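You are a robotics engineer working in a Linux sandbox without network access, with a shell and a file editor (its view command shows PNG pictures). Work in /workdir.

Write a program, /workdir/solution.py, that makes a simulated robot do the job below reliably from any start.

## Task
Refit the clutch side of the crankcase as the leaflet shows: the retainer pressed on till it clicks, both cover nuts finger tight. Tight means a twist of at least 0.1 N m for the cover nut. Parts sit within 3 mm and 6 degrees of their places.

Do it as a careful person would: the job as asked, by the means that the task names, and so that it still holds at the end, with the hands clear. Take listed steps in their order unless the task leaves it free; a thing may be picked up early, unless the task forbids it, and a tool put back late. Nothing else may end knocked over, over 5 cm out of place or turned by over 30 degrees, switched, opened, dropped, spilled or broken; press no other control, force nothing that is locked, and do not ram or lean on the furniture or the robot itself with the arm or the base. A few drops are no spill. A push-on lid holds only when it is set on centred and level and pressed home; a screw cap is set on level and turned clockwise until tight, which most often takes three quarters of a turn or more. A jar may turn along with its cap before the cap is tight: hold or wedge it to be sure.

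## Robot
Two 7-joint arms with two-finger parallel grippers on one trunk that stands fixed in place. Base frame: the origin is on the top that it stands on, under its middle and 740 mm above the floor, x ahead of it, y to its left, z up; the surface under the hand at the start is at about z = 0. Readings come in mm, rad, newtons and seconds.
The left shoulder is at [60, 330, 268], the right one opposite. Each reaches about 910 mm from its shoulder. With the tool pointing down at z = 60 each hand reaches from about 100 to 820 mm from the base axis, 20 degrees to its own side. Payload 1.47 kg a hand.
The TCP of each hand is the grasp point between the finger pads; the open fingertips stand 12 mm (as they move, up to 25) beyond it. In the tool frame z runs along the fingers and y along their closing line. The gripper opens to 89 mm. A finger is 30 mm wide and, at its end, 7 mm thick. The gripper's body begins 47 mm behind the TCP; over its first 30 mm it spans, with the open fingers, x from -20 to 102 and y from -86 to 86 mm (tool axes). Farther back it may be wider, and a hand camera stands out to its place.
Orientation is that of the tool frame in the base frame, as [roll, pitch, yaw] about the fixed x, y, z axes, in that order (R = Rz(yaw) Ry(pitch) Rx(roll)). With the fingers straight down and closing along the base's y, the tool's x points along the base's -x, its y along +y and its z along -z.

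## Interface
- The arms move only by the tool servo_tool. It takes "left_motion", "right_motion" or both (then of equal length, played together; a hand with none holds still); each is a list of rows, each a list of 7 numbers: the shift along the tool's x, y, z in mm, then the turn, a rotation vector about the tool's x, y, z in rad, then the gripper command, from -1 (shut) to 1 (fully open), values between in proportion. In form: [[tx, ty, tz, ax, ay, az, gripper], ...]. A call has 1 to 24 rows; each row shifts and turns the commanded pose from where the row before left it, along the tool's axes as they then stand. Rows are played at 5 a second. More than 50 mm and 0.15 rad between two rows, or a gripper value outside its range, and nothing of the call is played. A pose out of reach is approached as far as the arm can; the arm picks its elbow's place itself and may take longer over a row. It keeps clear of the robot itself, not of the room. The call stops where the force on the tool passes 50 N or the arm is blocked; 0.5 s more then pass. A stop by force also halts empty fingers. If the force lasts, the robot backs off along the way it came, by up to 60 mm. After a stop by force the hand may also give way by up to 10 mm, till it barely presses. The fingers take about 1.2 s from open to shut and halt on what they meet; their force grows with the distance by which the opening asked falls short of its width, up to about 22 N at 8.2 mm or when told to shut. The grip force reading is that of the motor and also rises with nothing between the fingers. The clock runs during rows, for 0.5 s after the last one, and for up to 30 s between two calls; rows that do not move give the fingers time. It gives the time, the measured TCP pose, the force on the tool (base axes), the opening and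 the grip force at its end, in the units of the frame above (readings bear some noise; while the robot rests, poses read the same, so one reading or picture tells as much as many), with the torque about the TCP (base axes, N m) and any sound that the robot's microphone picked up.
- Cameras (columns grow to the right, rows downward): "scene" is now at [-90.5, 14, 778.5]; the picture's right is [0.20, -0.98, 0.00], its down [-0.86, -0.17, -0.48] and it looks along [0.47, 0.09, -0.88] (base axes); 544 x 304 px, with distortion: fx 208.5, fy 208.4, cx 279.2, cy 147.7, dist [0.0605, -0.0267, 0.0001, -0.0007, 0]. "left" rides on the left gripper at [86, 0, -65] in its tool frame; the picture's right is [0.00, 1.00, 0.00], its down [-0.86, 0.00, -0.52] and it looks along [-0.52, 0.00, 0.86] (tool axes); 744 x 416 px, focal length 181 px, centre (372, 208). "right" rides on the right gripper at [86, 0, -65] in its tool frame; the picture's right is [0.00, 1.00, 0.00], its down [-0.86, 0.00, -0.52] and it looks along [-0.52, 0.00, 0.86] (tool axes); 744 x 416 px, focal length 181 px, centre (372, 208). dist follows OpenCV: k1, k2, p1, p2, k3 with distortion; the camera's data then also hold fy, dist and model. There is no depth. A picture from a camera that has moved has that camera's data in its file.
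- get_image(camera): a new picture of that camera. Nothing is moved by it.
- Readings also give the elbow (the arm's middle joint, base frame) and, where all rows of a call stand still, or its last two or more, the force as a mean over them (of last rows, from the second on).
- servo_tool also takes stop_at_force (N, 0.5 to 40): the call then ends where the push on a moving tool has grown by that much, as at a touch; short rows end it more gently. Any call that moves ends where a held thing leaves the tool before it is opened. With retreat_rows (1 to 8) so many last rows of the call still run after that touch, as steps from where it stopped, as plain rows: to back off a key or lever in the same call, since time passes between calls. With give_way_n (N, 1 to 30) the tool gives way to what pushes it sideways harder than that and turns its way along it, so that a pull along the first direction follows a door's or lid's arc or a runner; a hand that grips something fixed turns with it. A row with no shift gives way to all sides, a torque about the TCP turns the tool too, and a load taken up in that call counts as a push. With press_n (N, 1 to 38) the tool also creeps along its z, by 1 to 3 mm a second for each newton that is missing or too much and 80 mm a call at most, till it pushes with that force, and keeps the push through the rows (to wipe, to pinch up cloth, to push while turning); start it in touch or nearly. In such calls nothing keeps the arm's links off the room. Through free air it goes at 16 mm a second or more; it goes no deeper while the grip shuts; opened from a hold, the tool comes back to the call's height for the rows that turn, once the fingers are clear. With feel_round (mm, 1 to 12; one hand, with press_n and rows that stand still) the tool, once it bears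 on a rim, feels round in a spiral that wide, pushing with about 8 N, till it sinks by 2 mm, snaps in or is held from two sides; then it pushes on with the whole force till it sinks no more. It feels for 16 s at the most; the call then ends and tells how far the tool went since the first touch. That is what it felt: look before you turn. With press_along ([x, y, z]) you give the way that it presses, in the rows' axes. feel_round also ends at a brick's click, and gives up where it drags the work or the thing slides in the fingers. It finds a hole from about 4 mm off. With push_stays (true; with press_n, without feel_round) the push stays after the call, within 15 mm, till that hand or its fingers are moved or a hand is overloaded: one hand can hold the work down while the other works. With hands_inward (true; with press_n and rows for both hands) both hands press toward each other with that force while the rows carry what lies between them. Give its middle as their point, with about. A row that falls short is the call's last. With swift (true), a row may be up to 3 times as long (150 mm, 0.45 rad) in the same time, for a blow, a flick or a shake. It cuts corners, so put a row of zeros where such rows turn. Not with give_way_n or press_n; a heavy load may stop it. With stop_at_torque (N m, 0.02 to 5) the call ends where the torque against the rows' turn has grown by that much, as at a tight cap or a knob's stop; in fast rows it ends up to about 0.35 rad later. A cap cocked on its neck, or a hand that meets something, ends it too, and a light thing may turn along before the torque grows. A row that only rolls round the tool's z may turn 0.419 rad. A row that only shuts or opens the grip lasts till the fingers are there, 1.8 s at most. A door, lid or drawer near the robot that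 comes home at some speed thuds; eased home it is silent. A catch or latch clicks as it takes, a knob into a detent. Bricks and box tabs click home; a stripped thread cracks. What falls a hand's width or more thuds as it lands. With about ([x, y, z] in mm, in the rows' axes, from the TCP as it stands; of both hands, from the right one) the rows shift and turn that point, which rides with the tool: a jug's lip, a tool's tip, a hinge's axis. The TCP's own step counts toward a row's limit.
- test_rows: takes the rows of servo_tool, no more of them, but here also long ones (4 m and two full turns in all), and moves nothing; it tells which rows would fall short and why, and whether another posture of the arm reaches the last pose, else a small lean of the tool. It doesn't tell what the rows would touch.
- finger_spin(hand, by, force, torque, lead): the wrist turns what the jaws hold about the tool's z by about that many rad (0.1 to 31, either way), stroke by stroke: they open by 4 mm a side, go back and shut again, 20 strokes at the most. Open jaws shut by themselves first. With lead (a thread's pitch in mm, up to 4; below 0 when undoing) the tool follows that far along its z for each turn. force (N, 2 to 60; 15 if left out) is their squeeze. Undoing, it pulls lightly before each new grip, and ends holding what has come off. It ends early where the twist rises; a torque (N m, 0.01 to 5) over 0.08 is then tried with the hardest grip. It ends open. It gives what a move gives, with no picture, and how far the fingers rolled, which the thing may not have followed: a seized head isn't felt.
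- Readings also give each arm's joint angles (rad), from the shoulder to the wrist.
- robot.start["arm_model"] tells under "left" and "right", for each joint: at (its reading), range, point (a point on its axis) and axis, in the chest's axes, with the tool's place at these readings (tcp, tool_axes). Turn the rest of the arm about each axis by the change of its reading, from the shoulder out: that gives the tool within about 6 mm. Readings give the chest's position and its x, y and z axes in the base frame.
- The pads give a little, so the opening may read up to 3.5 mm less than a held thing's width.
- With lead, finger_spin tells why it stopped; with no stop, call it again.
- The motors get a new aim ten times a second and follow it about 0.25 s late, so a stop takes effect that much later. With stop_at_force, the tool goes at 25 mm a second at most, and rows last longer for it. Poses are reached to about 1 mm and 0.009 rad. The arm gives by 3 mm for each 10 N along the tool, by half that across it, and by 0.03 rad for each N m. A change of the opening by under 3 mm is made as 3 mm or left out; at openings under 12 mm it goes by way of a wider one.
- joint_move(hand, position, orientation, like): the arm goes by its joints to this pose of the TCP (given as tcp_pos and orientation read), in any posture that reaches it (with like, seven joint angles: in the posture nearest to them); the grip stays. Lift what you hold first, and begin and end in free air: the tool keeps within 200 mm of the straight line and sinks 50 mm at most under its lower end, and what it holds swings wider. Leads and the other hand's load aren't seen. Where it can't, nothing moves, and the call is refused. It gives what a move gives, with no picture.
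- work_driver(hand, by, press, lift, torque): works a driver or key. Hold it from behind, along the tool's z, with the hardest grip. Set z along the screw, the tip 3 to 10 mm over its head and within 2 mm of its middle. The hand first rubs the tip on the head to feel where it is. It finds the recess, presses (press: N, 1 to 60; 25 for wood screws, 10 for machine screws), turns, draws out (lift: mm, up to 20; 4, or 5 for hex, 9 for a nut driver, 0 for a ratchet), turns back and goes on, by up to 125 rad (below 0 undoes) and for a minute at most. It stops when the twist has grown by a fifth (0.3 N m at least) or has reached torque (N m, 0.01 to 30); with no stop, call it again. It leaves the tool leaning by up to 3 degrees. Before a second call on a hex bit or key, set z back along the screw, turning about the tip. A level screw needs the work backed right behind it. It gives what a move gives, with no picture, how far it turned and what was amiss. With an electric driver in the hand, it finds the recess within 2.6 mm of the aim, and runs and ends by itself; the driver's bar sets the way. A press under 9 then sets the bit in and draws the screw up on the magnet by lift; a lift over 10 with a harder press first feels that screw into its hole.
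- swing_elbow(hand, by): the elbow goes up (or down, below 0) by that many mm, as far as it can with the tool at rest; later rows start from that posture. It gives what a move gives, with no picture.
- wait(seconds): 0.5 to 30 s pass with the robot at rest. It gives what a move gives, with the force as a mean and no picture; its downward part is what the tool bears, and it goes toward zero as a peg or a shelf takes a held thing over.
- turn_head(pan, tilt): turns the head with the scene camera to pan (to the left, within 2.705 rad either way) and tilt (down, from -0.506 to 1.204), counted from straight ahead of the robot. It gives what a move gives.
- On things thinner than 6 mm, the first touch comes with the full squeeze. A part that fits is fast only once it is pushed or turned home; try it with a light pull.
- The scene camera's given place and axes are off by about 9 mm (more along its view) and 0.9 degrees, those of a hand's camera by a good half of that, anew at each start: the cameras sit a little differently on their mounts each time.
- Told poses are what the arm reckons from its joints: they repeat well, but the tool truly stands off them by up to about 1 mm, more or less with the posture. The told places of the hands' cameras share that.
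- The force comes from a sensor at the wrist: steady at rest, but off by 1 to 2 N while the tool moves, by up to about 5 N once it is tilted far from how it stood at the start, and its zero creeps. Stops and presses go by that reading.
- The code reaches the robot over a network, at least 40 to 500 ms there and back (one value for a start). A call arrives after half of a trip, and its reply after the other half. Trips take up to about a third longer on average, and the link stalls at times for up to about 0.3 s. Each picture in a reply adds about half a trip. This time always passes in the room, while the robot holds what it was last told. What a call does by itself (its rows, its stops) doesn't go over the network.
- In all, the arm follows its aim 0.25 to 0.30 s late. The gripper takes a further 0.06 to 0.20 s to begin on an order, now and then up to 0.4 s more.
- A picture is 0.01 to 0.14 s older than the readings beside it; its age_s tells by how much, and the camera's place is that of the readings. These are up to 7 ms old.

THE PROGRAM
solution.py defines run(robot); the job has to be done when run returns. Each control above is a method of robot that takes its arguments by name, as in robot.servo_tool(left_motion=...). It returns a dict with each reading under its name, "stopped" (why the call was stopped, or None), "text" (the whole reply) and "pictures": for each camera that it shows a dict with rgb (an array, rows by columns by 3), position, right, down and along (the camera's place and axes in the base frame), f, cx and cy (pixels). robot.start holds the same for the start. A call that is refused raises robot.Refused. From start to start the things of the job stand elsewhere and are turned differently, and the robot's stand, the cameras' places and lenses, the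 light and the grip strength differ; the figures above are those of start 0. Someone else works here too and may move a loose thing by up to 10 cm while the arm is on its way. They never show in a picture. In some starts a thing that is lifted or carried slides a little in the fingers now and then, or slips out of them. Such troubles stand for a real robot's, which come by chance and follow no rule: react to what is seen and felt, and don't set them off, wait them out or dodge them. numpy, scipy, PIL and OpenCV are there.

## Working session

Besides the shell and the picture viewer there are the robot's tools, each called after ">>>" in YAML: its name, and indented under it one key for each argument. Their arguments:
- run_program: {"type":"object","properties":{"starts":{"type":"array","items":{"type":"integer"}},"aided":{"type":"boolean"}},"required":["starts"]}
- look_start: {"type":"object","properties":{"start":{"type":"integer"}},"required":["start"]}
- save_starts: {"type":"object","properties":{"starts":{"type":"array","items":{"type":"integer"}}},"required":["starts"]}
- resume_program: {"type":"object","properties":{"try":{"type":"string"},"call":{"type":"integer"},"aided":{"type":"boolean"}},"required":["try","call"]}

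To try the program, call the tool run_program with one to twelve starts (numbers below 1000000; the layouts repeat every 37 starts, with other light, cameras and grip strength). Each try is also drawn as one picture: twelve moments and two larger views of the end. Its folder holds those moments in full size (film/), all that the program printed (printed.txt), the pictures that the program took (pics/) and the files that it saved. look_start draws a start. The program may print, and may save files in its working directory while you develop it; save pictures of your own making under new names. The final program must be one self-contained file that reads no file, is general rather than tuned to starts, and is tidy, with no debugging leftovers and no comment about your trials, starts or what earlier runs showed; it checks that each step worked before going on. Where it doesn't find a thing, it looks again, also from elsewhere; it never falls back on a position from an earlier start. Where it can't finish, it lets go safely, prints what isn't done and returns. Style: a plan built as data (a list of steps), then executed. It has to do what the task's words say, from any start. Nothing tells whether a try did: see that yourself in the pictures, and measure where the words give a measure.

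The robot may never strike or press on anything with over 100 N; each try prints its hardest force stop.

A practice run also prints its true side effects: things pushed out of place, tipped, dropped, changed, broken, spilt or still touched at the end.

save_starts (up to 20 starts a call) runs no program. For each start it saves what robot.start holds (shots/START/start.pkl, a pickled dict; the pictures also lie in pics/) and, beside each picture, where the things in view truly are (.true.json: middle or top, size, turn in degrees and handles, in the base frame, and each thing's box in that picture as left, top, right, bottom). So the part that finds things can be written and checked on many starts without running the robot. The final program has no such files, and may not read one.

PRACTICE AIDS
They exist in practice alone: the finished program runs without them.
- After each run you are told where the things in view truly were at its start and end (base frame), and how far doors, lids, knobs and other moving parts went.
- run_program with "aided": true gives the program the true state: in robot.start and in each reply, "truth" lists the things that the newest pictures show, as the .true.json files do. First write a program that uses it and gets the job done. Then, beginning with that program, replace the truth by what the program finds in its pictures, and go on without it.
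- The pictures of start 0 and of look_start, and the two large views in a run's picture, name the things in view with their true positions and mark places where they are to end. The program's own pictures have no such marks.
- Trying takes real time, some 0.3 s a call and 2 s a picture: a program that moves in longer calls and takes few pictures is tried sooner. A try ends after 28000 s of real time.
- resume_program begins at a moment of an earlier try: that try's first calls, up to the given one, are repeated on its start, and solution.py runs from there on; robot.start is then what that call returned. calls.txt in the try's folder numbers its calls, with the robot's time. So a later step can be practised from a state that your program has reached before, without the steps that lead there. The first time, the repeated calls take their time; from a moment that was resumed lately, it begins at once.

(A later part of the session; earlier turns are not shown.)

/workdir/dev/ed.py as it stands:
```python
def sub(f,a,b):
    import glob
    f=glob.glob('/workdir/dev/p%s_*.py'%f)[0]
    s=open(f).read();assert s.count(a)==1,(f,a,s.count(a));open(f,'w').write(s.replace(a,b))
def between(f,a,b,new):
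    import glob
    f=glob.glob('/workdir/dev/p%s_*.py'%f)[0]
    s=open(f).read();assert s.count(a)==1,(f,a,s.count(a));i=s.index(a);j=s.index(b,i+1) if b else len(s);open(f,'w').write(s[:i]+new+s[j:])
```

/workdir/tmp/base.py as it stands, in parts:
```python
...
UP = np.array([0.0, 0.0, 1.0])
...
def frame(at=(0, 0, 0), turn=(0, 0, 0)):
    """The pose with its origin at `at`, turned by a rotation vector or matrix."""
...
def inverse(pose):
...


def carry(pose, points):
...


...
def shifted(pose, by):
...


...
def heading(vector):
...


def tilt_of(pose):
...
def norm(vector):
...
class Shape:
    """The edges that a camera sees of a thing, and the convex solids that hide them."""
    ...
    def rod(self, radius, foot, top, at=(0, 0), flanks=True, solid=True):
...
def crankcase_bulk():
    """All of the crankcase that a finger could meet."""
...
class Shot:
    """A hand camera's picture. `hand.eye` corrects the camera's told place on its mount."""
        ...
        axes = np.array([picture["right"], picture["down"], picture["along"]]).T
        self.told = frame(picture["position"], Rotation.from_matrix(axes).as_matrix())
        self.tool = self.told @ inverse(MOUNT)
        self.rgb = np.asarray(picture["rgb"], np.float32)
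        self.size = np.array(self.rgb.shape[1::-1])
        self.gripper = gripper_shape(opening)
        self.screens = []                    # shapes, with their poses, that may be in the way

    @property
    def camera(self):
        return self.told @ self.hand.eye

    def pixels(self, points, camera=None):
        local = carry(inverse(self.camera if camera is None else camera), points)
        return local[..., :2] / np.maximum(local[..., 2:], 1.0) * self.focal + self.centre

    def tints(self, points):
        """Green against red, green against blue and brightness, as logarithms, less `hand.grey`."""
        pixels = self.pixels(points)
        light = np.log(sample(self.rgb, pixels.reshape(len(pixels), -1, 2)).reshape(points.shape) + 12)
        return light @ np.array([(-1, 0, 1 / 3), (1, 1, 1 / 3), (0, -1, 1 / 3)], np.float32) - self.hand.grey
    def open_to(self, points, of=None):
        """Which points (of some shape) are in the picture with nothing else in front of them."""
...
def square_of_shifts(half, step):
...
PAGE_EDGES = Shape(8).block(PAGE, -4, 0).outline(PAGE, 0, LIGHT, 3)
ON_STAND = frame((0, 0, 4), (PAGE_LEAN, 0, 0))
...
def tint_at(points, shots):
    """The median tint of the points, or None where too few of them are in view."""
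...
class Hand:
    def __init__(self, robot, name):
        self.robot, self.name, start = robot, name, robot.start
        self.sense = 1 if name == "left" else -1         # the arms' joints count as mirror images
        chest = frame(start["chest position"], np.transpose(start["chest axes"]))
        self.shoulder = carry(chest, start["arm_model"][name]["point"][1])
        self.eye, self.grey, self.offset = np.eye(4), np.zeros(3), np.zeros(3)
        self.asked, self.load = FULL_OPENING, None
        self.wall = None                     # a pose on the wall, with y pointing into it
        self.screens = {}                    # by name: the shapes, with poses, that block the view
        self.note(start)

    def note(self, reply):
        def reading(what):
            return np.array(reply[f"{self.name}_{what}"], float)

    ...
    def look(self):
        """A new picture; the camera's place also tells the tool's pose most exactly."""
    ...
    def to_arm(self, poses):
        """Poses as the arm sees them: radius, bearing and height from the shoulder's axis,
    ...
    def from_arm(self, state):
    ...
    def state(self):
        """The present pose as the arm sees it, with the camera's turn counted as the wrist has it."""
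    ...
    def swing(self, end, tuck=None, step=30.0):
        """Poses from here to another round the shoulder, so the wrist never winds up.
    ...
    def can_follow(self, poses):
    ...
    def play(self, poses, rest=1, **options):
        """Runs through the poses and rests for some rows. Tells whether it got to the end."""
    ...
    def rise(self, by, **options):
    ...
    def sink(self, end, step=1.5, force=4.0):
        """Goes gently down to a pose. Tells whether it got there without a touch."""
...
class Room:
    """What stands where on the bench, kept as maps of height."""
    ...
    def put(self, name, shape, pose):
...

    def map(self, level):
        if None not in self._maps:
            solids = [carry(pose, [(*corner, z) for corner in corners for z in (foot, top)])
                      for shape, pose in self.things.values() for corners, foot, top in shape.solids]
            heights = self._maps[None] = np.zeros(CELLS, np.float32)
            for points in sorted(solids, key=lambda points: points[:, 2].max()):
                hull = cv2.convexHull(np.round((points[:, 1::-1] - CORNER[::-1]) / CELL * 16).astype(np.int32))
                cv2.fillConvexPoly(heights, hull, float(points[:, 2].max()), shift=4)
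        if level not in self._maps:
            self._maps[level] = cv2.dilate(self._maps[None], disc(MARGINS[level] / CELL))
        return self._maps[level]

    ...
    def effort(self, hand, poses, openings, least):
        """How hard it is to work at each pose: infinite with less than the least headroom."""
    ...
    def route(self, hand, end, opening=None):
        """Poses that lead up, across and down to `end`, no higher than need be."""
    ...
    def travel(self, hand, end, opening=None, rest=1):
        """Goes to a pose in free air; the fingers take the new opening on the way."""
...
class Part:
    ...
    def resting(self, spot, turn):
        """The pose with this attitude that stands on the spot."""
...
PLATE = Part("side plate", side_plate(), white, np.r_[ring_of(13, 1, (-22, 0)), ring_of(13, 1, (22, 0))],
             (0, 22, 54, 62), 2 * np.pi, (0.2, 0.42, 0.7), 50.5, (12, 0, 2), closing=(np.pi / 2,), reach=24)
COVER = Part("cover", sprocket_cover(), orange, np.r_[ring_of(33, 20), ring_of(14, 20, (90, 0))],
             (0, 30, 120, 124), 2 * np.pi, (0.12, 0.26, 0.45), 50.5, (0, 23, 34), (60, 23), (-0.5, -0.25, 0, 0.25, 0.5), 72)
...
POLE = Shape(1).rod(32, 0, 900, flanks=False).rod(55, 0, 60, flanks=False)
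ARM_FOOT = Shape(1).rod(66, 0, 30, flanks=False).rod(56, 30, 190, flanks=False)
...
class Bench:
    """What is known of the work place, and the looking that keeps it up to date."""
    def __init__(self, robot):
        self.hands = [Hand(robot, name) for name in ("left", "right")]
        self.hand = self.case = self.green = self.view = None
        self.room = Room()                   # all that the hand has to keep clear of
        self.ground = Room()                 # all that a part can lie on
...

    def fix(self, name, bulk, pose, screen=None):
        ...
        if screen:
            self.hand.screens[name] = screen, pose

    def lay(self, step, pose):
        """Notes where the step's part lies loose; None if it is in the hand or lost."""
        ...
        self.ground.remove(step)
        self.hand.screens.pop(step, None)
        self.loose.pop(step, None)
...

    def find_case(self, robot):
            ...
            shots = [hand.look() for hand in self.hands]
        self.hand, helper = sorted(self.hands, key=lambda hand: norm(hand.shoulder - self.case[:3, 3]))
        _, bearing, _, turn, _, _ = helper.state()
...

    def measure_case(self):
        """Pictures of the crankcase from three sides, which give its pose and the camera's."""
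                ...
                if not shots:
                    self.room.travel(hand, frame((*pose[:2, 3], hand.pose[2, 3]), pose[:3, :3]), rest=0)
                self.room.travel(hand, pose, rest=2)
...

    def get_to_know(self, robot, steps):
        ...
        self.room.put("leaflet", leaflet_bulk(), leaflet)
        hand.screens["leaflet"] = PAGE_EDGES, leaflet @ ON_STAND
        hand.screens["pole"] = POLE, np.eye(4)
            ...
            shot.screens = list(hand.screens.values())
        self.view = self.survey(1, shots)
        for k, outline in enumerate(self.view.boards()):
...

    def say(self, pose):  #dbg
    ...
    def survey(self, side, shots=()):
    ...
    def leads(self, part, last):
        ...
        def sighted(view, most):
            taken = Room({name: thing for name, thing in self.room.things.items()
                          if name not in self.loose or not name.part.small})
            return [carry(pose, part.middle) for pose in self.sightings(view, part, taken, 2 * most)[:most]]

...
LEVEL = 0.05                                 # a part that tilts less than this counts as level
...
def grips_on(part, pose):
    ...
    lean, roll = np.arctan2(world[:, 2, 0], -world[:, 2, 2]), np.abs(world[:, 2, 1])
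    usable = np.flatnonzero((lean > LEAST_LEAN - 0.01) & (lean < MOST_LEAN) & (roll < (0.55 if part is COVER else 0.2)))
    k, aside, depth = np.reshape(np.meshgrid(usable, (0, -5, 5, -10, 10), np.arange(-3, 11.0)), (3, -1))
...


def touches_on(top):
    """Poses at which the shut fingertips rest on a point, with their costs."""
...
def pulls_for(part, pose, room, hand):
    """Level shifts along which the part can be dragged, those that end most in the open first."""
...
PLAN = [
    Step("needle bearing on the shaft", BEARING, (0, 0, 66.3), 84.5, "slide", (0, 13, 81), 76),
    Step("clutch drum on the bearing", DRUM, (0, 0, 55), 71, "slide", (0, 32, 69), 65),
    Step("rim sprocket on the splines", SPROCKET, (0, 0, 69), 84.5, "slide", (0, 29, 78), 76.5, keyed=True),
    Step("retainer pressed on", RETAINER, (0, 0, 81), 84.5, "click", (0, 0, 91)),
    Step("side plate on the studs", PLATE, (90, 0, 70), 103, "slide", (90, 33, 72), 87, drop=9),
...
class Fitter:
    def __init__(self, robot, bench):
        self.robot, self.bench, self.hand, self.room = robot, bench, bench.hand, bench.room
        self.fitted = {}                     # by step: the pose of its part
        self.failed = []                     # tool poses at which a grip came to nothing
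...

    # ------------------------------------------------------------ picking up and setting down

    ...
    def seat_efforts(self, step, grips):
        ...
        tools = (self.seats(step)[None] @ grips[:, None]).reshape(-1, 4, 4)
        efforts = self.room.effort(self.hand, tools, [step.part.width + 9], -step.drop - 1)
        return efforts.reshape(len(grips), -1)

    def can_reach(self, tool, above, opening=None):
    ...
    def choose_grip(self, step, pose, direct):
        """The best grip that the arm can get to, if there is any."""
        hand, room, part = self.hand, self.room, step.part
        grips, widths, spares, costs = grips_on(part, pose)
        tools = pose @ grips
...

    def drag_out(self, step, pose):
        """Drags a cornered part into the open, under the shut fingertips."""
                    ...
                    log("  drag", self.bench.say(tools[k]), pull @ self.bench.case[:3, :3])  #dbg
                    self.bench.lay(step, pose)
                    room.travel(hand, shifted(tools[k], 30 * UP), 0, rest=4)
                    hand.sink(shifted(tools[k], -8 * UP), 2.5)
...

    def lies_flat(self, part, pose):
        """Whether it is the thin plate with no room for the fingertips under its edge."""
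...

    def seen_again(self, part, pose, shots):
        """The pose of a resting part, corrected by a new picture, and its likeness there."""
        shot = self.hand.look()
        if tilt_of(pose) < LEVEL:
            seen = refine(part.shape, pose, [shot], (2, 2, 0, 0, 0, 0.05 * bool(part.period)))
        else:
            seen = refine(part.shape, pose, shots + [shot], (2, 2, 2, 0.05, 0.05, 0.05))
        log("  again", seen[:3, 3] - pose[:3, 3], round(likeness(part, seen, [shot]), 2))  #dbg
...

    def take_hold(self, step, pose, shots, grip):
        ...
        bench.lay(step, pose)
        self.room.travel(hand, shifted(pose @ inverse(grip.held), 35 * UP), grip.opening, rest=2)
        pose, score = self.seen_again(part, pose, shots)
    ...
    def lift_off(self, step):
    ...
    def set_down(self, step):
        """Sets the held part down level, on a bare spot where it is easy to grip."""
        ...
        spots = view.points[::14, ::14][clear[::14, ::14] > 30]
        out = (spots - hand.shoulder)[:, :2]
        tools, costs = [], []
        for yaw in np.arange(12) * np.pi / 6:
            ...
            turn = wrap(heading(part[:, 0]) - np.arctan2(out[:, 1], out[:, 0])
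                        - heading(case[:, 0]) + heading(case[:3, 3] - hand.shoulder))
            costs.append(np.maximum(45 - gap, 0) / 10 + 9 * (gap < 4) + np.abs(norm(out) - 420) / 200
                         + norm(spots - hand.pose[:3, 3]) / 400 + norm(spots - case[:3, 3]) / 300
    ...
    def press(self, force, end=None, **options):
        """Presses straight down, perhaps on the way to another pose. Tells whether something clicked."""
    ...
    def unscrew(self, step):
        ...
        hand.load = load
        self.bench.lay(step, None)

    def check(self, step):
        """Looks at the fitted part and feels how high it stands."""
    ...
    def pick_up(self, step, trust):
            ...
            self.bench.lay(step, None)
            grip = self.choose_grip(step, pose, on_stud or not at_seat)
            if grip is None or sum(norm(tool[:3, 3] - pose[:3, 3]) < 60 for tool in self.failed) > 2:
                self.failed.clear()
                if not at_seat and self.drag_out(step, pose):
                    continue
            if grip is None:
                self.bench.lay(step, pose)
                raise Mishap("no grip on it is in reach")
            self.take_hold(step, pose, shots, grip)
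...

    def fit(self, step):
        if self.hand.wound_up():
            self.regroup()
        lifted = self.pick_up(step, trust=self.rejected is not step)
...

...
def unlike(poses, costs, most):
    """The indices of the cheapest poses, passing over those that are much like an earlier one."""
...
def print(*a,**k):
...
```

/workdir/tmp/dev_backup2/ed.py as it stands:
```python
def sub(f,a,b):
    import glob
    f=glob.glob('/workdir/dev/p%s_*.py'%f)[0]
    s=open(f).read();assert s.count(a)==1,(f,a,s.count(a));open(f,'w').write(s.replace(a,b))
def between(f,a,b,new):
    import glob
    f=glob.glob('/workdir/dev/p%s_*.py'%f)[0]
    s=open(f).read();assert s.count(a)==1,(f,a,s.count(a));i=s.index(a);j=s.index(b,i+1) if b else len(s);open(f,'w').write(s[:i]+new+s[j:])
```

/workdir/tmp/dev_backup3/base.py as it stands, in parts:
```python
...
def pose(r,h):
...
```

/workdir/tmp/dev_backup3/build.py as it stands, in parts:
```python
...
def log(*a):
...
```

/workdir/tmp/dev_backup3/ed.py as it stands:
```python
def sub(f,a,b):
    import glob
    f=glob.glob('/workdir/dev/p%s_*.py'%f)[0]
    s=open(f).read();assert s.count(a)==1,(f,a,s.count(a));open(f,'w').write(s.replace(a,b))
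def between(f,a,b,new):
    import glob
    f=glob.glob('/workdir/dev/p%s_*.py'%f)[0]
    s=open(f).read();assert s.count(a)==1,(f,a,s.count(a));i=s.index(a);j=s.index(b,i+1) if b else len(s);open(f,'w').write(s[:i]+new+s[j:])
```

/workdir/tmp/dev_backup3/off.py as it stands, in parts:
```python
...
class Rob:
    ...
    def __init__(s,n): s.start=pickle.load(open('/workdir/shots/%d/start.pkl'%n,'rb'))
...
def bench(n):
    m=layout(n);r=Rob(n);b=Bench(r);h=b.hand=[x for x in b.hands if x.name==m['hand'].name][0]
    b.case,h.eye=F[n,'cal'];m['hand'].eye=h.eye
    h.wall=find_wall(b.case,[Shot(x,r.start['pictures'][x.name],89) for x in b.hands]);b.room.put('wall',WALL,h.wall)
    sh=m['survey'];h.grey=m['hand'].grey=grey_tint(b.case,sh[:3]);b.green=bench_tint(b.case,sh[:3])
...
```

View /workdir/shots/100/pics/000_right.png

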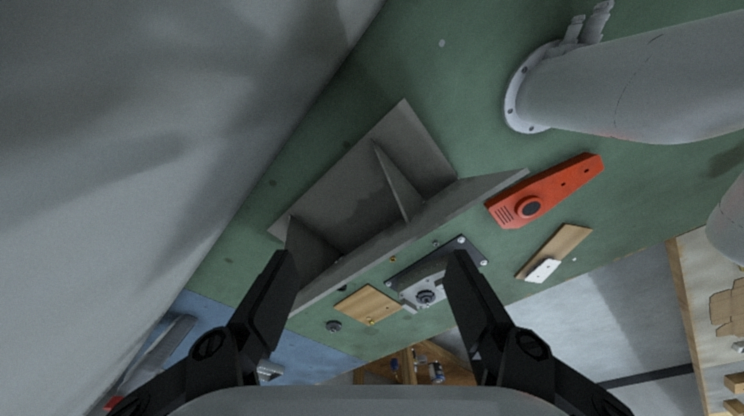

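```bash
cd /workdir/dev; export OMP_NUM_THREADS=1; cat > e4.py <<'E'
from ed import *
between(3,"def tint_at(points, shots):",None,'''def tints_at(points, shots):
    return np.vstack([shot.tints(points)[shot.open_to(points)] for shot in shots])


def bench_tint(case, shots):
    """The tint of the bench's green top, or None where too little of it is in view."""
    tints = tints_at(carry(case, square_of_shifts(220, 11) * (1.8, 1.2, 0) + (50, 20, 0)), shots)
    green = tints[(tints[:, 0] > np.abs(tints[:, 1]) * 0.5 + 0.08) & (tints[:, 1] > -0.05)]
    return np.median(green, 0) if len(green) > 150 else None


def grey_tint(case, shots):
    """The tint of the crankcase's grey deck, with the brightness of the bench."""
    deck = carry(case, [(x, y, 50) for x in range(-30, 31, 10) for y in (-42, -36, 36, 42)])
    return np.r_[np.median(tints_at(deck, shots), 0)[:2], bench_tint(case, shots)[2]]


def find_wall(case, shots):
    """A pose on the wall behind the crankcase, where the green of the bench ends."""
    ys = np.arange(200, 900, 5.0)
    points = carry(case, np.dstack(np.meshgrid(np.arange(-600, 800, 5.0), ys, [0.0])))
    green = np.zeros(points.shape[:2], bool)
    for shot in shots:
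        tint = bench_tint(case, [shot])
        if tint is not None:
            alike = norm(shot.tints(points)[..., :2] - tint[:2]) < 0.09
            green |= ndimage.binary_opening(alike, np.ones((5, 9)))
    ends = green.sum(1) < 9
    return case @ frame((0, ys[ends.argmax() if ends.any() else -1], 0))
''')
E
python e4.py; ls ../shots | wc -l; cat > t_w4.py <<'E'
from off import *
import os
np.set_printoptions(precision=2,suppress=True,linewidth=200)
for n in sorted(map(int,os.listdir('../shots'))):
    r=Rob(n);b=Bench(r);shots=[Shot(x,r.start['pictures'][x.name],89) for x in b.hands]
    sc,case=max(map(find_crankcase,shots),key=lambda m:m[0]);h=sorted(b.hands,key=lambda h:norm(h.shoulder-case[:3,3]))[0]
    w=find_wall(case,shots)
    print(n,round(sc,2),'wall %.0f'%carry(inverse(case),w[:3,3])[1],[bench_tint(case,[s]) for s in shots],'z',[round(x.pose[2,3]) for x in b.hands],'st',h.state()[[0,1,3]])
E
python t_w4.py | sed 's/array//g'
```

```text
41
0 0.7 wall 200 [None, None] z [364, 382] st [400.95   1.25   1.89]
1 0.63 wall 200 [None, None] z [302, 336] st [279.86   0.52   2.62]
2 0.7 wall 200 [None, None] z [283, 319] st [392.52   0.4    2.74]
3 0.67 wall 200 [None, None] z [343, 298] st [400.49   1.55   1.59]
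4 0.72 wall 200 [None, None] z [328, 358] st [381.7    0.46   2.68]
5 0.68 wall 200 [None, None] z [376, 358] st [293.66   0.53   2.62]
6 0.73 wall 490 [([0.15, 0.12, 4.93]), None] z [328, 383] st [379.2    0.44   2.7 ]
7 0.7 wall 200 [None, None] z [300, 347] st [405.34   0.33   2.81]
8 0.75 wall 200 [None, None] z [353, 348] st [381.83   0.29   2.85]
9 0.71 wall 200 [None, None] z [289, 368] st [374.88   0.5    2.64]
10 0.68 wall 200 [None, None] z [362, 351] st [400.31   1.25   1.89]
11 0.63 wall 200 [None, None] z [327, 294] st [360.38   0.59   2.55]
12 0.69 wall 200 [None, None] z [392, 342] st [265.36   0.43   2.71]
13 0.69 wall 495 [([0.18, 0.18, 4.92]), ([0.18, 0.19, 5.04])] z [317, 304] st [372.29   0.47   2.67]
14 0.64 wall 490 [([0.17, 0.17, 4.93]), None] z [391, 330] st [316.78   0.56   2.58]
15 0.71 wall 495 [([0.19, 0.17, 4.73]), None] z [359, 321] st [286.73   0.34   2.8 ]
16 0.66 wall 200 [None, None] z [350, 330] st [376.51   0.36   2.78]
17 0.68 wall 500 [None, ([0.2 , 0.18, 4.87])] z [368, 369] st [366.44   0.55   2.59]
18 0.65 wall 200 [None, None] z [298, 294] st [336.56   0.31   2.83]
19 0.67 wall 200 [None, None] z [304, 343] st [313.53   0.18   2.96]
20 0.77 wall 200 [None, None] z [355, 304] st [297.64   0.35   2.79]
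21 0.7 wall 200 [None, None] z [293, 354] st [387.7    0.43   2.72]
22 0.64 wall 200 [None, None] z [382, 324] st [313.27   0.57   2.57]
23 0.64 wall 500 [([0.17, 0.12, 4.99]), ([0.2 , 0.1 , 4.91])] z [345, 366] st [358.63   0.6    2.54]
24 0.66 wall 200 [None, None] z [371, 341] st [349.66   0.41   2.73]
25 0.69 wall 505 [([0.17, 0.15, 4.79]), ([0.17, 0.17, 4.81])] z [335, 290] st [367.51   0.54   2.6 ]
26 0.65 wall 200 [None, None] z [367, 392] st [374.35  -0.6   -2.54]
27 0.69 wall 200 [None, None] z [323, 357] st [374.36   0.28   2.86]
28 0.66 wall 200 [None, None] z [287, 376] st [372.91   0.51   2.63]
29 0.65 wall 200 [None, None] z [339, 321] st [300.27   0.34   2.8 ]
30 0.69 wall 200 [None, None] z [366, 320] st [357.12   0.61   2.53]
31 0.69 wall 495 [([0.18, 0.18, 4.69]), None] z [303, 284] st [379.57   0.47   2.67]
32 0.63 wall 200 [None, None] z [341, 351] st [358.16   0.61   2.54]
33 0.73 wall 200 [None, None] z [316, 379] st [406.97   0.35   2.8 ]
34 0.72 wall 200 [None, None] z [373, 372] st [326.58   0.45   2.69]
35 0.7 wall 200 [None, None] z [283, 330] st [418.52   0.38   2.76]
36 0.72 wall 200 [None, None] z [371, 349] st [374.87   0.35   2.79]
100 0.63 wall 505 [([0.17, 0.14, 4.87]), ([0.19, 0.08, 4.7 ])] z [328, 292] st [293.74  -1.25  -1.89]
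137 0.64 wall 200 [None, None] z [336, 385] st [307.26  -0.45  -2.69]
174 0.67 wall 200 [None, None] z [334, 338] st [375.52  -0.35  -2.79]
211 0.68 wall 495 [None, ([0.15, 0.12, 4.87])] z [331, 360] st [331.06  -0.5   -2.65]
```

```bash
cd /workdir/dev; export OMP_NUM_THREADS=1; cat > e5.py <<'E'
from ed import *
sub(3,"""    green = tints[(tints[:, 0] > np.abs(tints[:, 1]) * 0.5 + 0.08) & (tints[:, 1] > -0.05)]
    return np.median(green, 0) if len(green) > 150 else None
""","""    greenest = tints[np.argsort(-tints[:, :2].min(1))[:len(tints) // 2]]
    return np.median(greenest, 0) if len(greenest) > 200 else None
""")
E
python e5.py; python t_w4.py | sed 's/array//g' | cut -c1-90; git -C /workdir status 2>/dev/null | head -1
```

```text
0 0.7 wall 505 [([0.12, 0.24, 4.77]), ([0.15, 0.23, 4.82])] z [364, 382] st [400.95   1.25
1 0.63 wall 500 [([0.11, 0.22, 4.71]), ([0.14, 0.21, 4.74])] z [302, 336] st [279.86   0.5
2 0.7 wall 495 [([0.1 , 0.25, 4.73]), ([0.13, 0.22, 4.73])] z [283, 319] st [392.52   0.4 
3 0.67 wall 505 [([0.14, 0.23, 4.82]), ([0.07, 0.26, 4.86])] z [343, 298] st [400.49   1.5
4 0.72 wall 495 [([0.11, 0.24, 4.67]), ([0.13, 0.23, 4.69])] z [328, 358] st [381.7    0.4
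5 0.68 wall 500 [([0.12, 0.16, 4.69]), ([0.13, 0.16, 4.77])] z [376, 358] st [293.66   0.5
6 0.73 wall 490 [([0.14, 0.12, 4.93]), ([0.15, 0.17, 4.87])] z [328, 383] st [379.2    0.4
7 0.7 wall 495 [([0.12, 0.22, 4.92]), ([0.11, 0.22, 4.83])] z [300, 347] st [405.34   0.33
8 0.75 wall 500 [([0.1 , 0.23, 4.85]), ([0.08, 0.26, 4.87])] z [353, 348] st [381.83   0.2
9 0.71 wall 495 [([0.15, 0.41, 4.84]), ([0.12, 0.18, 4.84])] z [289, 368] st [374.88   0.5
10 0.68 wall 525 [([0.08, 0.26, 4.76]), ([0.09, 0.24, 4.61])] z [362, 351] st [400.31   1.
11 0.63 wall 495 [([0.15, 0.18, 4.67]), ([0.13, 0.18, 4.72])] z [327, 294] st [360.38   0.
12 0.69 wall 500 [([0.12, 0.19, 4.7 ]), ([0.12, 0.19, 4.95])] z [392, 342] st [265.36   0.
13 0.69 wall 495 [([0.18, 0.18, 4.91]), ([0.17, 0.19, 5.04])] z [317, 304] st [372.29   0.
14 0.64 wall 495 [([0.16, 0.17, 4.92]), ([0.13, 0.19, 4.54])] z [391, 330] st [316.78   0.
15 0.71 wall 505 [([0.19, 0.18, 4.73]), ([0.15, 0.2 , 4.78])] z [359, 321] st [286.73   0.
16 0.66 wall 505 [([0.14, 0.19, 4.84]), ([0.13, 0.2 , 4.76])] z [350, 330] st [376.51   0.
17 0.68 wall 505 [([0.15, 0.22, 4.82]), ([0.2 , 0.18, 4.87])] z [368, 369] st [366.44   0.
18 0.65 wall 510 [([0.13, 0.18, 4.79]), ([0.15, 0.17, 4.99])] z [298, 294] st [336.56   0.
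19 0.67 wall 510 [([0.15, 0.21, 4.76]), ([0.12, 0.18, 4.75])] z [304, 343] st [313.53   0.
20 0.77 wall 495 [([0.13, 0.18, 4.74]), ([0.1 , 0.18, 4.59])] z [355, 304] st [297.64   0.
21 0.7 wall 495 [([0.14, 0.19, 4.86]), ([0.12, 0.19, 4.81])] z [293, 354] st [387.7    0.4
22 0.64 wall 505 [([0.12, 0.22, 4.71]), ([0.09, 0.24, 4.79])] z [382, 324] st [313.27   0.
23 0.64 wall 500 [([0.18, 0.12, 4.98]), ([0.2 , 0.1 , 4.91])] z [345, 366] st [358.63   0.
24 0.66 wall 505 [([0.13, 0.2 , 4.84]), ([0.13, 0.19, 4.84])] z [371, 341] st [349.66   0.
25 0.69 wall 505 [([0.17, 0.15, 4.78]), ([0.16, 0.17, 4.79])] z [335, 290] st [367.51   0.
26 0.65 wall 490 [([0.15, 0.17, 4.84]), ([0.12, 0.18, 4.92])] z [367, 392] st [374.35  -0.
27 0.69 wall 505 [([0.14, 0.18, 4.88]), ([0.15, 0.17, 4.8 ])] z [323, 357] st [374.36   0.
28 0.66 wall 495 [([0.11, 0.22, 4.66]), ([0.13, 0.2 , 4.88])] z [287, 376] st [372.91   0.
29 0.65 wall 515 [([0.14, 0.2 , 4.8 ]), ([0.13, 0.18, 4.87])] z [339, 321] st [300.27   0.
30 0.69 wall 505 [([0.13, 0.22, 4.82]), ([0.11, 0.22, 4.53])] z [366, 320] st [357.12   0.
31 0.69 wall 495 [([0.17, 0.18, 4.7 ]), ([0.13, 0.21, 4.68])] z [303, 284] st [379.57   0.
32 0.63 wall 500 [([0.14, 0.22, 4.79]), ([0.14, 0.23, 4.79])] z [341, 351] st [358.16   0.
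33 0.73 wall 510 [([0.08, 0.22, 4.82]), ([0.14, 0.19, 4.63])] z [316, 379] st [406.97   0.
34 0.72 wall 505 [([0.12, 0.2 , 4.83]), ([0.14, 0.2 , 4.69])] z [373, 372] st [326.58   0.
35 0.7 wall 500 [([0.09, 0.21, 4.8 ]), ([0.1 , 0.19, 4.89])] z [283, 330] st [418.52   0.3
36 0.72 wall 515 [([0.14, 0.15, 4.76]), ([0.15, 0.16, 4.67])] z [371, 349] st [374.87   0.
100 0.63 wall 505 [([0.17, 0.14, 4.87]), ([0.19, 0.08, 4.68])] z [328, 292] st [293.74  -1
137 0.64 wall 490 [([0.12, 0.21, 4.83]), ([0.11, 0.19, 4.83])] z [336, 385] st [307.26  -0
174 0.67 wall 500 [([0.07, 0.24, 4.89]), ([0.08, 0.23, 4.81])] z [334, 338] st [375.52  -0
211 0.68 wall 495 [([0.11, 0.16, 4.9 ]), ([0.14, 0.12, 4.87])] z [331, 360] st [331.06  -0
```

```bash
cd /workdir/dev; export OMP_NUM_THREADS=1; cat > e6.py <<'E'
from ed import *
sub(3,"""    greenest = tints[np.argsort(-tints[:, :2].min(1))[:len(tints) // 2]]
    return np.median(greenest, 0) if len(greenest) > 200 else None
""","""    if len(tints) < 400:
        return None
    greenest = np.median(tints[np.argsort(-tints[:, :2].min(1))[:len(tints) // 2]], 0)
    return np.median(tints[np.argsort(norm(tints[:, :2] - greenest[:2]))[:len(tints) // 2]], 0)
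""")
sub(4,"""    def __init__(self, robot, name):
        self.robot, self.name, start = robot, name, robot.start
""","""    def __init__(self, robot, name, screens):
        self.robot, self.name, start = robot, name, robot.start
""")
sub(4,"        self.screens = {}                    # by name","        self.screens = screens               # by name")
sub(4,"""        self.note(start)
""","""        self.note(start)
        self.first_bearing = self.state()[1]
""")
sub(5,"""    def map(self, level):""","""    def without(self, *names):
        return Room({name: thing for name, thing in self.things.items() if name not in names})

    def map(self, level):""")
sub(8,"""WALL = ""","""IDLE_ARM = Shape(1).rod(66, 0, 30, flanks=False).rod(56, 30, 900, flanks=False)
WALL = """)
sub(8,"""        self.hands = [Hand(robot, name) for name in ("left", "right")]
        self.hand = self.case = self.green = self.view = None
""","""        self.screens = {}
        self.hands = [Hand(robot, name, self.screens) for name in ("left", "right")]
        self.worker = self.helper = None     # the hand nearer to the crankcase, and the other one
        self.hand = None                     # the one of the two that is not parked
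        self.case = self.green = self.view = None
""")
sub(8,"            self.hand.screens[name] = screen, pose","            self.screens[name] = screen, pose")
sub(8,"        self.hand.screens.pop(step, None)","        self.screens.pop(step, None)")
between(8,"        self.hand, helper = sorted(","    def measure_case","""        self.worker, self.helper = sorted(self.hands, key=lambda hand: norm(hand.shoulder - self.case[:3, 3]))
        self.hand, (_, bearing, _, turn, _, _) = self.worker, self.helper.state()
        self.helper.play(self.helper.swing(self.helper.from_arm([230, bearing, 620, turn, 0, 0]), step=44))
        self.worker.wall = self.helper.wall = find_wall(self.case, shots)
        self.room.put("wall", WALL, self.worker.wall)
        self.room.put("case", crankcase_bulk(), self.case)
        return [shot for shot in shots if shot.hand is self.worker]

    def work_with(self, hand):
        \"\"\"Parks the other arm, stretched upward, if that one was at work.\"\"\"
        idle = self.hand
        if idle is not hand:
            aside = idle.sense * np.array([1.0, 0.6, 0.2]) if idle is self.worker else []
            poses = [idle.from_arm([230, bearing, 620, 0, 0, 0]) for bearing in (*aside, idle.first_bearing)]
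            pose = next((pose for pose in poses if idle.can_follow(self.room.route(idle, pose))), poses[-1])
            self.room.travel(idle, pose)
        self.hand = hand
        for each in self.hands:
            self.room.put(each.name, ARM_FOOT if each is hand else IDLE_ARM, frame(each.shoulder * (1, 1, 0)))

""")
sub(8,"frame((*pose[:2, 3], hand.pose[2, 3]), pose[:3, :3])","frame((*pose[:2, 3], 350), pose[:3, :3])")
between(8,"        hand.screens[\"leaflet\"] =","        self.view = self.survey(1, shots)","""        self.screens.update(leaflet=(PAGE_EDGES, leaflet @ ON_STAND), pole=(POLE, np.eye(4)))
        self.screens.update({each.name: (ARM_FOOT, frame(each.shoulder * (1, 1, 0))) for each in self.hands})
        self.work_with(hand)
        for shot in shots:
            shot.screens = list(self.screens.values())
""")
sub(8,"""            taken = Room({name: thing for name, thing in self.room.things.items()
                          if name not in self.loose or not name.part.small})
""","""            taken = self.room.without(*[step for step in self.loose if step.part.small])
""")
sub(9,"(0.55 if part is COVER else 0.2)","(0.55 if part.oblong else 0.2)")
sub(10,"""        self.robot, self.bench, self.hand, self.room = robot, bench, bench.hand, bench.room
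""","""        self.robot, self.bench, self.room = robot, bench, bench.room
""")
sub(10,"""    # ------------------------------------------------------------ picking up""","""    @property
    def hand(self):
        return self.bench.hand

    # ------------------------------------------------------------ picking up""")
sub(10,"""        hand, room, part = self.hand, self.room, step.part
        grips, widths""","""        hand, room, part = self.hand, self.room.without(step), step.part
        grips, widths""")
sub(10,"""        efforts = self.room.effort(self.hand, tools, [step.part.width + 9], -step.drop - 1)""",
"""        efforts = self.room.without(step).effort(self.hand, tools, [step.part.width + 9], -step.drop - 1)""")
between(10,"    def drag_out(self, step, pose):","    def lies_flat","""    def fetch(self, step, pose):
        \"\"\"Has the other hand bring a part into the open, if it can get at it.\"\"\"
        bench, grip = self.bench, None
        if norm((pose[:3, 3] - bench.helper.shoulder)[:2]) < 760:
            bench.work_with(bench.helper)
            if grip := self.choose_grip(step, pose, False):
                self.take_hold(step, pose, [], grip)
                self.lift_off(step)
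                self.set_down(step)
            bench.work_with(bench.worker)
        return grip is not None

    def drag_out(self, step, pose):
        \"\"\"Drags a cornered part under the shut fingertips to where it can be gripped.\"\"\"
        hand, room, part = self.hand, self.room.without(step), step.part
        corners = carry(pose, part.corners)
        height = np.percentile(corners[:, 2], 50 if part is PLATE else 85)
        tools, costs = touches_on(np.r_[carry(pose, part.middle)[:2], height])
        costs += room.effort(hand, tools, [0], 0)
        tools, costs = tools[np.argsort(costs)[:300]], np.sort(costs)[:300]
        for pull in pulls_for(part, pose, room, hand):
            middle = carry(pose, part.middle) + pull
            end = part.resting(np.r_[middle[:2], room.height(middle)], UP * heading(pose[:, 0]))
            sunk = UP * (end[2, 3] - corners[:, 2].min())
            efforts = sum(room.effort(hand, shifted(tools, by), [0], 0) for by in (pull / 2, pull + sunk / 2))
            if not np.isfinite(costs + efforts).any() or not self.choose_grip(step, end, False):
                continue
            for k in unlike(tools, costs + efforts, 4):
                if self.can_reach(tools[k], 30, 0):
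                    log("  drag", self.bench.say(tools[k]), pull @ self.bench.case[:3, :3])  #dbg
                    self.room.travel(hand, shifted(tools[k], 30 * UP), 0, rest=4)
                    hand.sink(shifted(tools[k], -8 * UP), 2.5)
                    self.press(4, shifted(hand.pose, pull), stop_at_force=15)
                    hand.rise(30, step=8)
                    self.bench.lay(step, end)
                    return True
        return False

""")
sub(10,"""        \"\"\"The pose of a resting part, corrected by a new picture, and its likeness there.\"\"\"
        shot = self.hand.look()
""","""        \"\"\"The pose of a resting part, corrected by a new picture, and its likeness there.
        The helper, whose camera is not calibrated, goes by what the other camera saw.\"\"\"
        if self.hand is self.bench.helper:
            return pose, 1.0
        shot = self.hand.look()
""")
sub(10,"""        bench.lay(step, pose)
        self.room.travel(hand, shifted(pose @ inverse(grip.held), 35 * UP)""","""        self.room.travel(hand, shifted(pose @ inverse(grip.held), 35 * UP)""")
sub(10,"""        out = (spots - hand.shoulder)[:, :2]
""","""        shoulder = self.bench.worker.shoulder
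        out = (spots - shoulder)[:, :2]
""")
sub(10,"heading(case[:3, 3] - hand.shoulder))\n            costs","heading(case[:3, 3] - shoulder))\n            costs")
sub(10,"""            self.bench.lay(step, None)
            grip = self.choose_grip(step, pose, on_stud or not at_seat)
""","""            grip = self.choose_grip(step, pose, on_stud or not at_seat)
""")
sub(10,"""                if not at_seat and self.drag_out(step, pose):
                    continue
            if grip is None:
                self.bench.lay(step, pose)
""","""                if not at_seat and (self.fetch(step, pose) or self.drag_out(step, pose)):
                    continue
            if grip is None:
""")
sub(10,"""    def fit(self, step):
""","""    def fit(self, step):
        self.bench.work_with(self.bench.worker)
""")
E
python e6.py; python build.py; python - <<'E'
s=open('/workdir/dev/off.py').read()
s=s.replace("h=b.hand=[x for x in b.hands if x.name==m['hand'].name][0]","h=b.hand=b.worker=[x for x in b.hands if x.name==m['hand'].name][0];b.helper=[x for x in b.hands if x is not h][0]")
s=s.replace("h.wall=find_wall","b.helper.wall=h.wall=find_wall")
open('/workdir/dev/off.py','w').write(s)
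E
cat > t_h.py <<'E'
from off import *
np.set_printoptions(precision=2,suppress=True,linewidth=200)
for L,k in ((17,4),(13,4),(34,3),(34,7),(34,6),(29,6),(29,7),(27,6)):
    b,f,m=bench(L);step=PLAN[k];pose=b.loose[step]
    if tilt_of(pose)<LEVEL: pose=frame(pose[:3,3],UP*heading(pose[:,0]))
    for st in PLAN[:k]: b.lay(st,None);b.fix(st,st.part.shape,b.case@frame(st.seat),st.part.shape)
    b.room.travel=lambda *a,**k:print('   travel',a[0].name,a[0].to_arm(a[1]))
    h=b.helper;h.pose=h.from_arm([230,h.first_bearing,620,h.state()[3],0,0])
    print(L,step.name,pose[:3,3],norm((pose[:3,3]-b.worker.shoulder)[:2]));b.work_with(h);g=f.choose_grip(step,pose,False)
    if g: print('   ',h.to_arm(pose@inverse(g.held)))
E
python t_h.py
```

```text
2022 lines
17 side plate on the studs [171.36 270.93  21.96] 126.05996398714578
   travel left [230.   1. 620.   0.   0.  -0.]
13 side plate on the studs [178.33 265.29  22.02] 135.02509065530197
   travel left [230.   1. 620.   0.   0.  -0.]
34 retainer pressed on [182.59 289.59   6.85] 129.20063644681673
   travel left [230.   1. 620.   0.   0.  -0.]
34 second cover nut tight [208.58 156.61   8.  ] 228.48684060079552
   travel left [230.   1. 620.   0.   0.  -0.]
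34 first cover nut tight [ 62.85 225.52  -0.06] 104.62207468480518
   travel left [230.   1. 620.   0.   0.  -0.]
  grip cost 13.26 lean -0.30 tool [  88.4 -183.    30.2] tilt 162.8 yaw 41.3 held [-3.05 -0.   32.67] open 27.0 later inf
    [546.11   1.55  30.25  -2.4    0.22   0.2 ]
29 first cover nut tight [ 40.16 153.62  -0.61] 177.60032070886083
   travel left [230.   1. 620.   0.   0.  -0.]
  grip cost 10.82 lean -0.30 tool [ 460.7 -130.7   30.2] tilt 162.8 yaw 156.1 held [ 1.95  0.   31.67] open 27.0 later inf
    [486.37   1.6   30.22  -1.23  -0.1    0.28]
29 second cover nut tight [ 63.31 228.73  -0.21] 101.43594618782684
   travel left [230.   1. 620.   0.   0.  -0.]
27 first cover nut tight [339.65 351.04   7.94] 280.60315003842527
   travel left [230.   1. 620.   0.   0.  -0.]
```

```bash
cd /workdir/dev; ls; wc -l p*.py; cat t_h.py
```

```text
__pycache__
ba0.py
base.py
build.py
data.py
dimfit.py
dv.py
e1.py
e2.py
e3.py
e4.py
e5.py
e6.py
ed.py
ex.py
fitcase.py
fitparts.py
fix1.py
fix10.py
fix11.py
fix2.py
fix3.py
fix4.py
fix5.py
fix6.py
fix7.py
fix8.py
fix9.py
lg.py
mont.py
off.py
p10_job.py
p1_geom.py
p2_shapes.py
p3_vision.py
p4_hand.py
p5_room.py
p6_look.py
p7_find.py
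p8_bench.py
p9_grip.py
probe.py
sm.sh
t1.py
t_arm.py
t_cache.py
t_case.py
t_close.py
t_comb.py
t_common.py
t_dims.py
t_elbow.py
t_false.py
t_g.py
t_g2.py
t_h.py
t_layout.py
t_map.py
t_merit.py
t_one.py
t_pad.py
t_pdims.py
t_plan.py
t_r.py
t_reg.py
t_spr.py
t_spr2.py
t_start.py
t_survey.py
t_v.py
t_w.py
t_w2.py
t_w3.py
t_w4.py
util.py
v0.py
vw.py
   472 p10_job.py
   172 p1_geom.py
   112 p2_shapes.py
   293 p3_vision.py
   215 p4_hand.py
   140 p5_room.py
    48 p6_look.py
   235 p7_find.py
   220 p8_bench.py
    96 p9_grip.py
     4 probe.py
  2007 total
from off import *
np.set_printoptions(precision=2,suppress=True,linewidth=200)
for L,k in ((17,4),(13,4),(34,3),(34,7),(34,6),(29,6),(29,7),(27,6)):
    b,f,m=bench(L);step=PLAN[k];pose=b.loose[step]
    if tilt_of(pose)<LEVEL: pose=frame(pose[:3,3],UP*heading(pose[:,0]))
    for st in PLAN[:k]: b.lay(st,None);b.fix(st,st.part.shape,b.case@frame(st.seat),st.part.shape)
    b.room.travel=lambda *a,**k:print('   travel',a[0].name,a[0].to_arm(a[1]))
    h=b.helper;h.pose=h.from_arm([230,h.first_bearing,620,h.state()[3],0,0])
    print(L,step.name,pose[:3,3],norm((pose[:3,3]-b.worker.shoulder)[:2]));b.work_with(h);g=f.choose_grip(step,pose,False)
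    if g: print('   ',h.to_arm(pose@inverse(g.held)))
```

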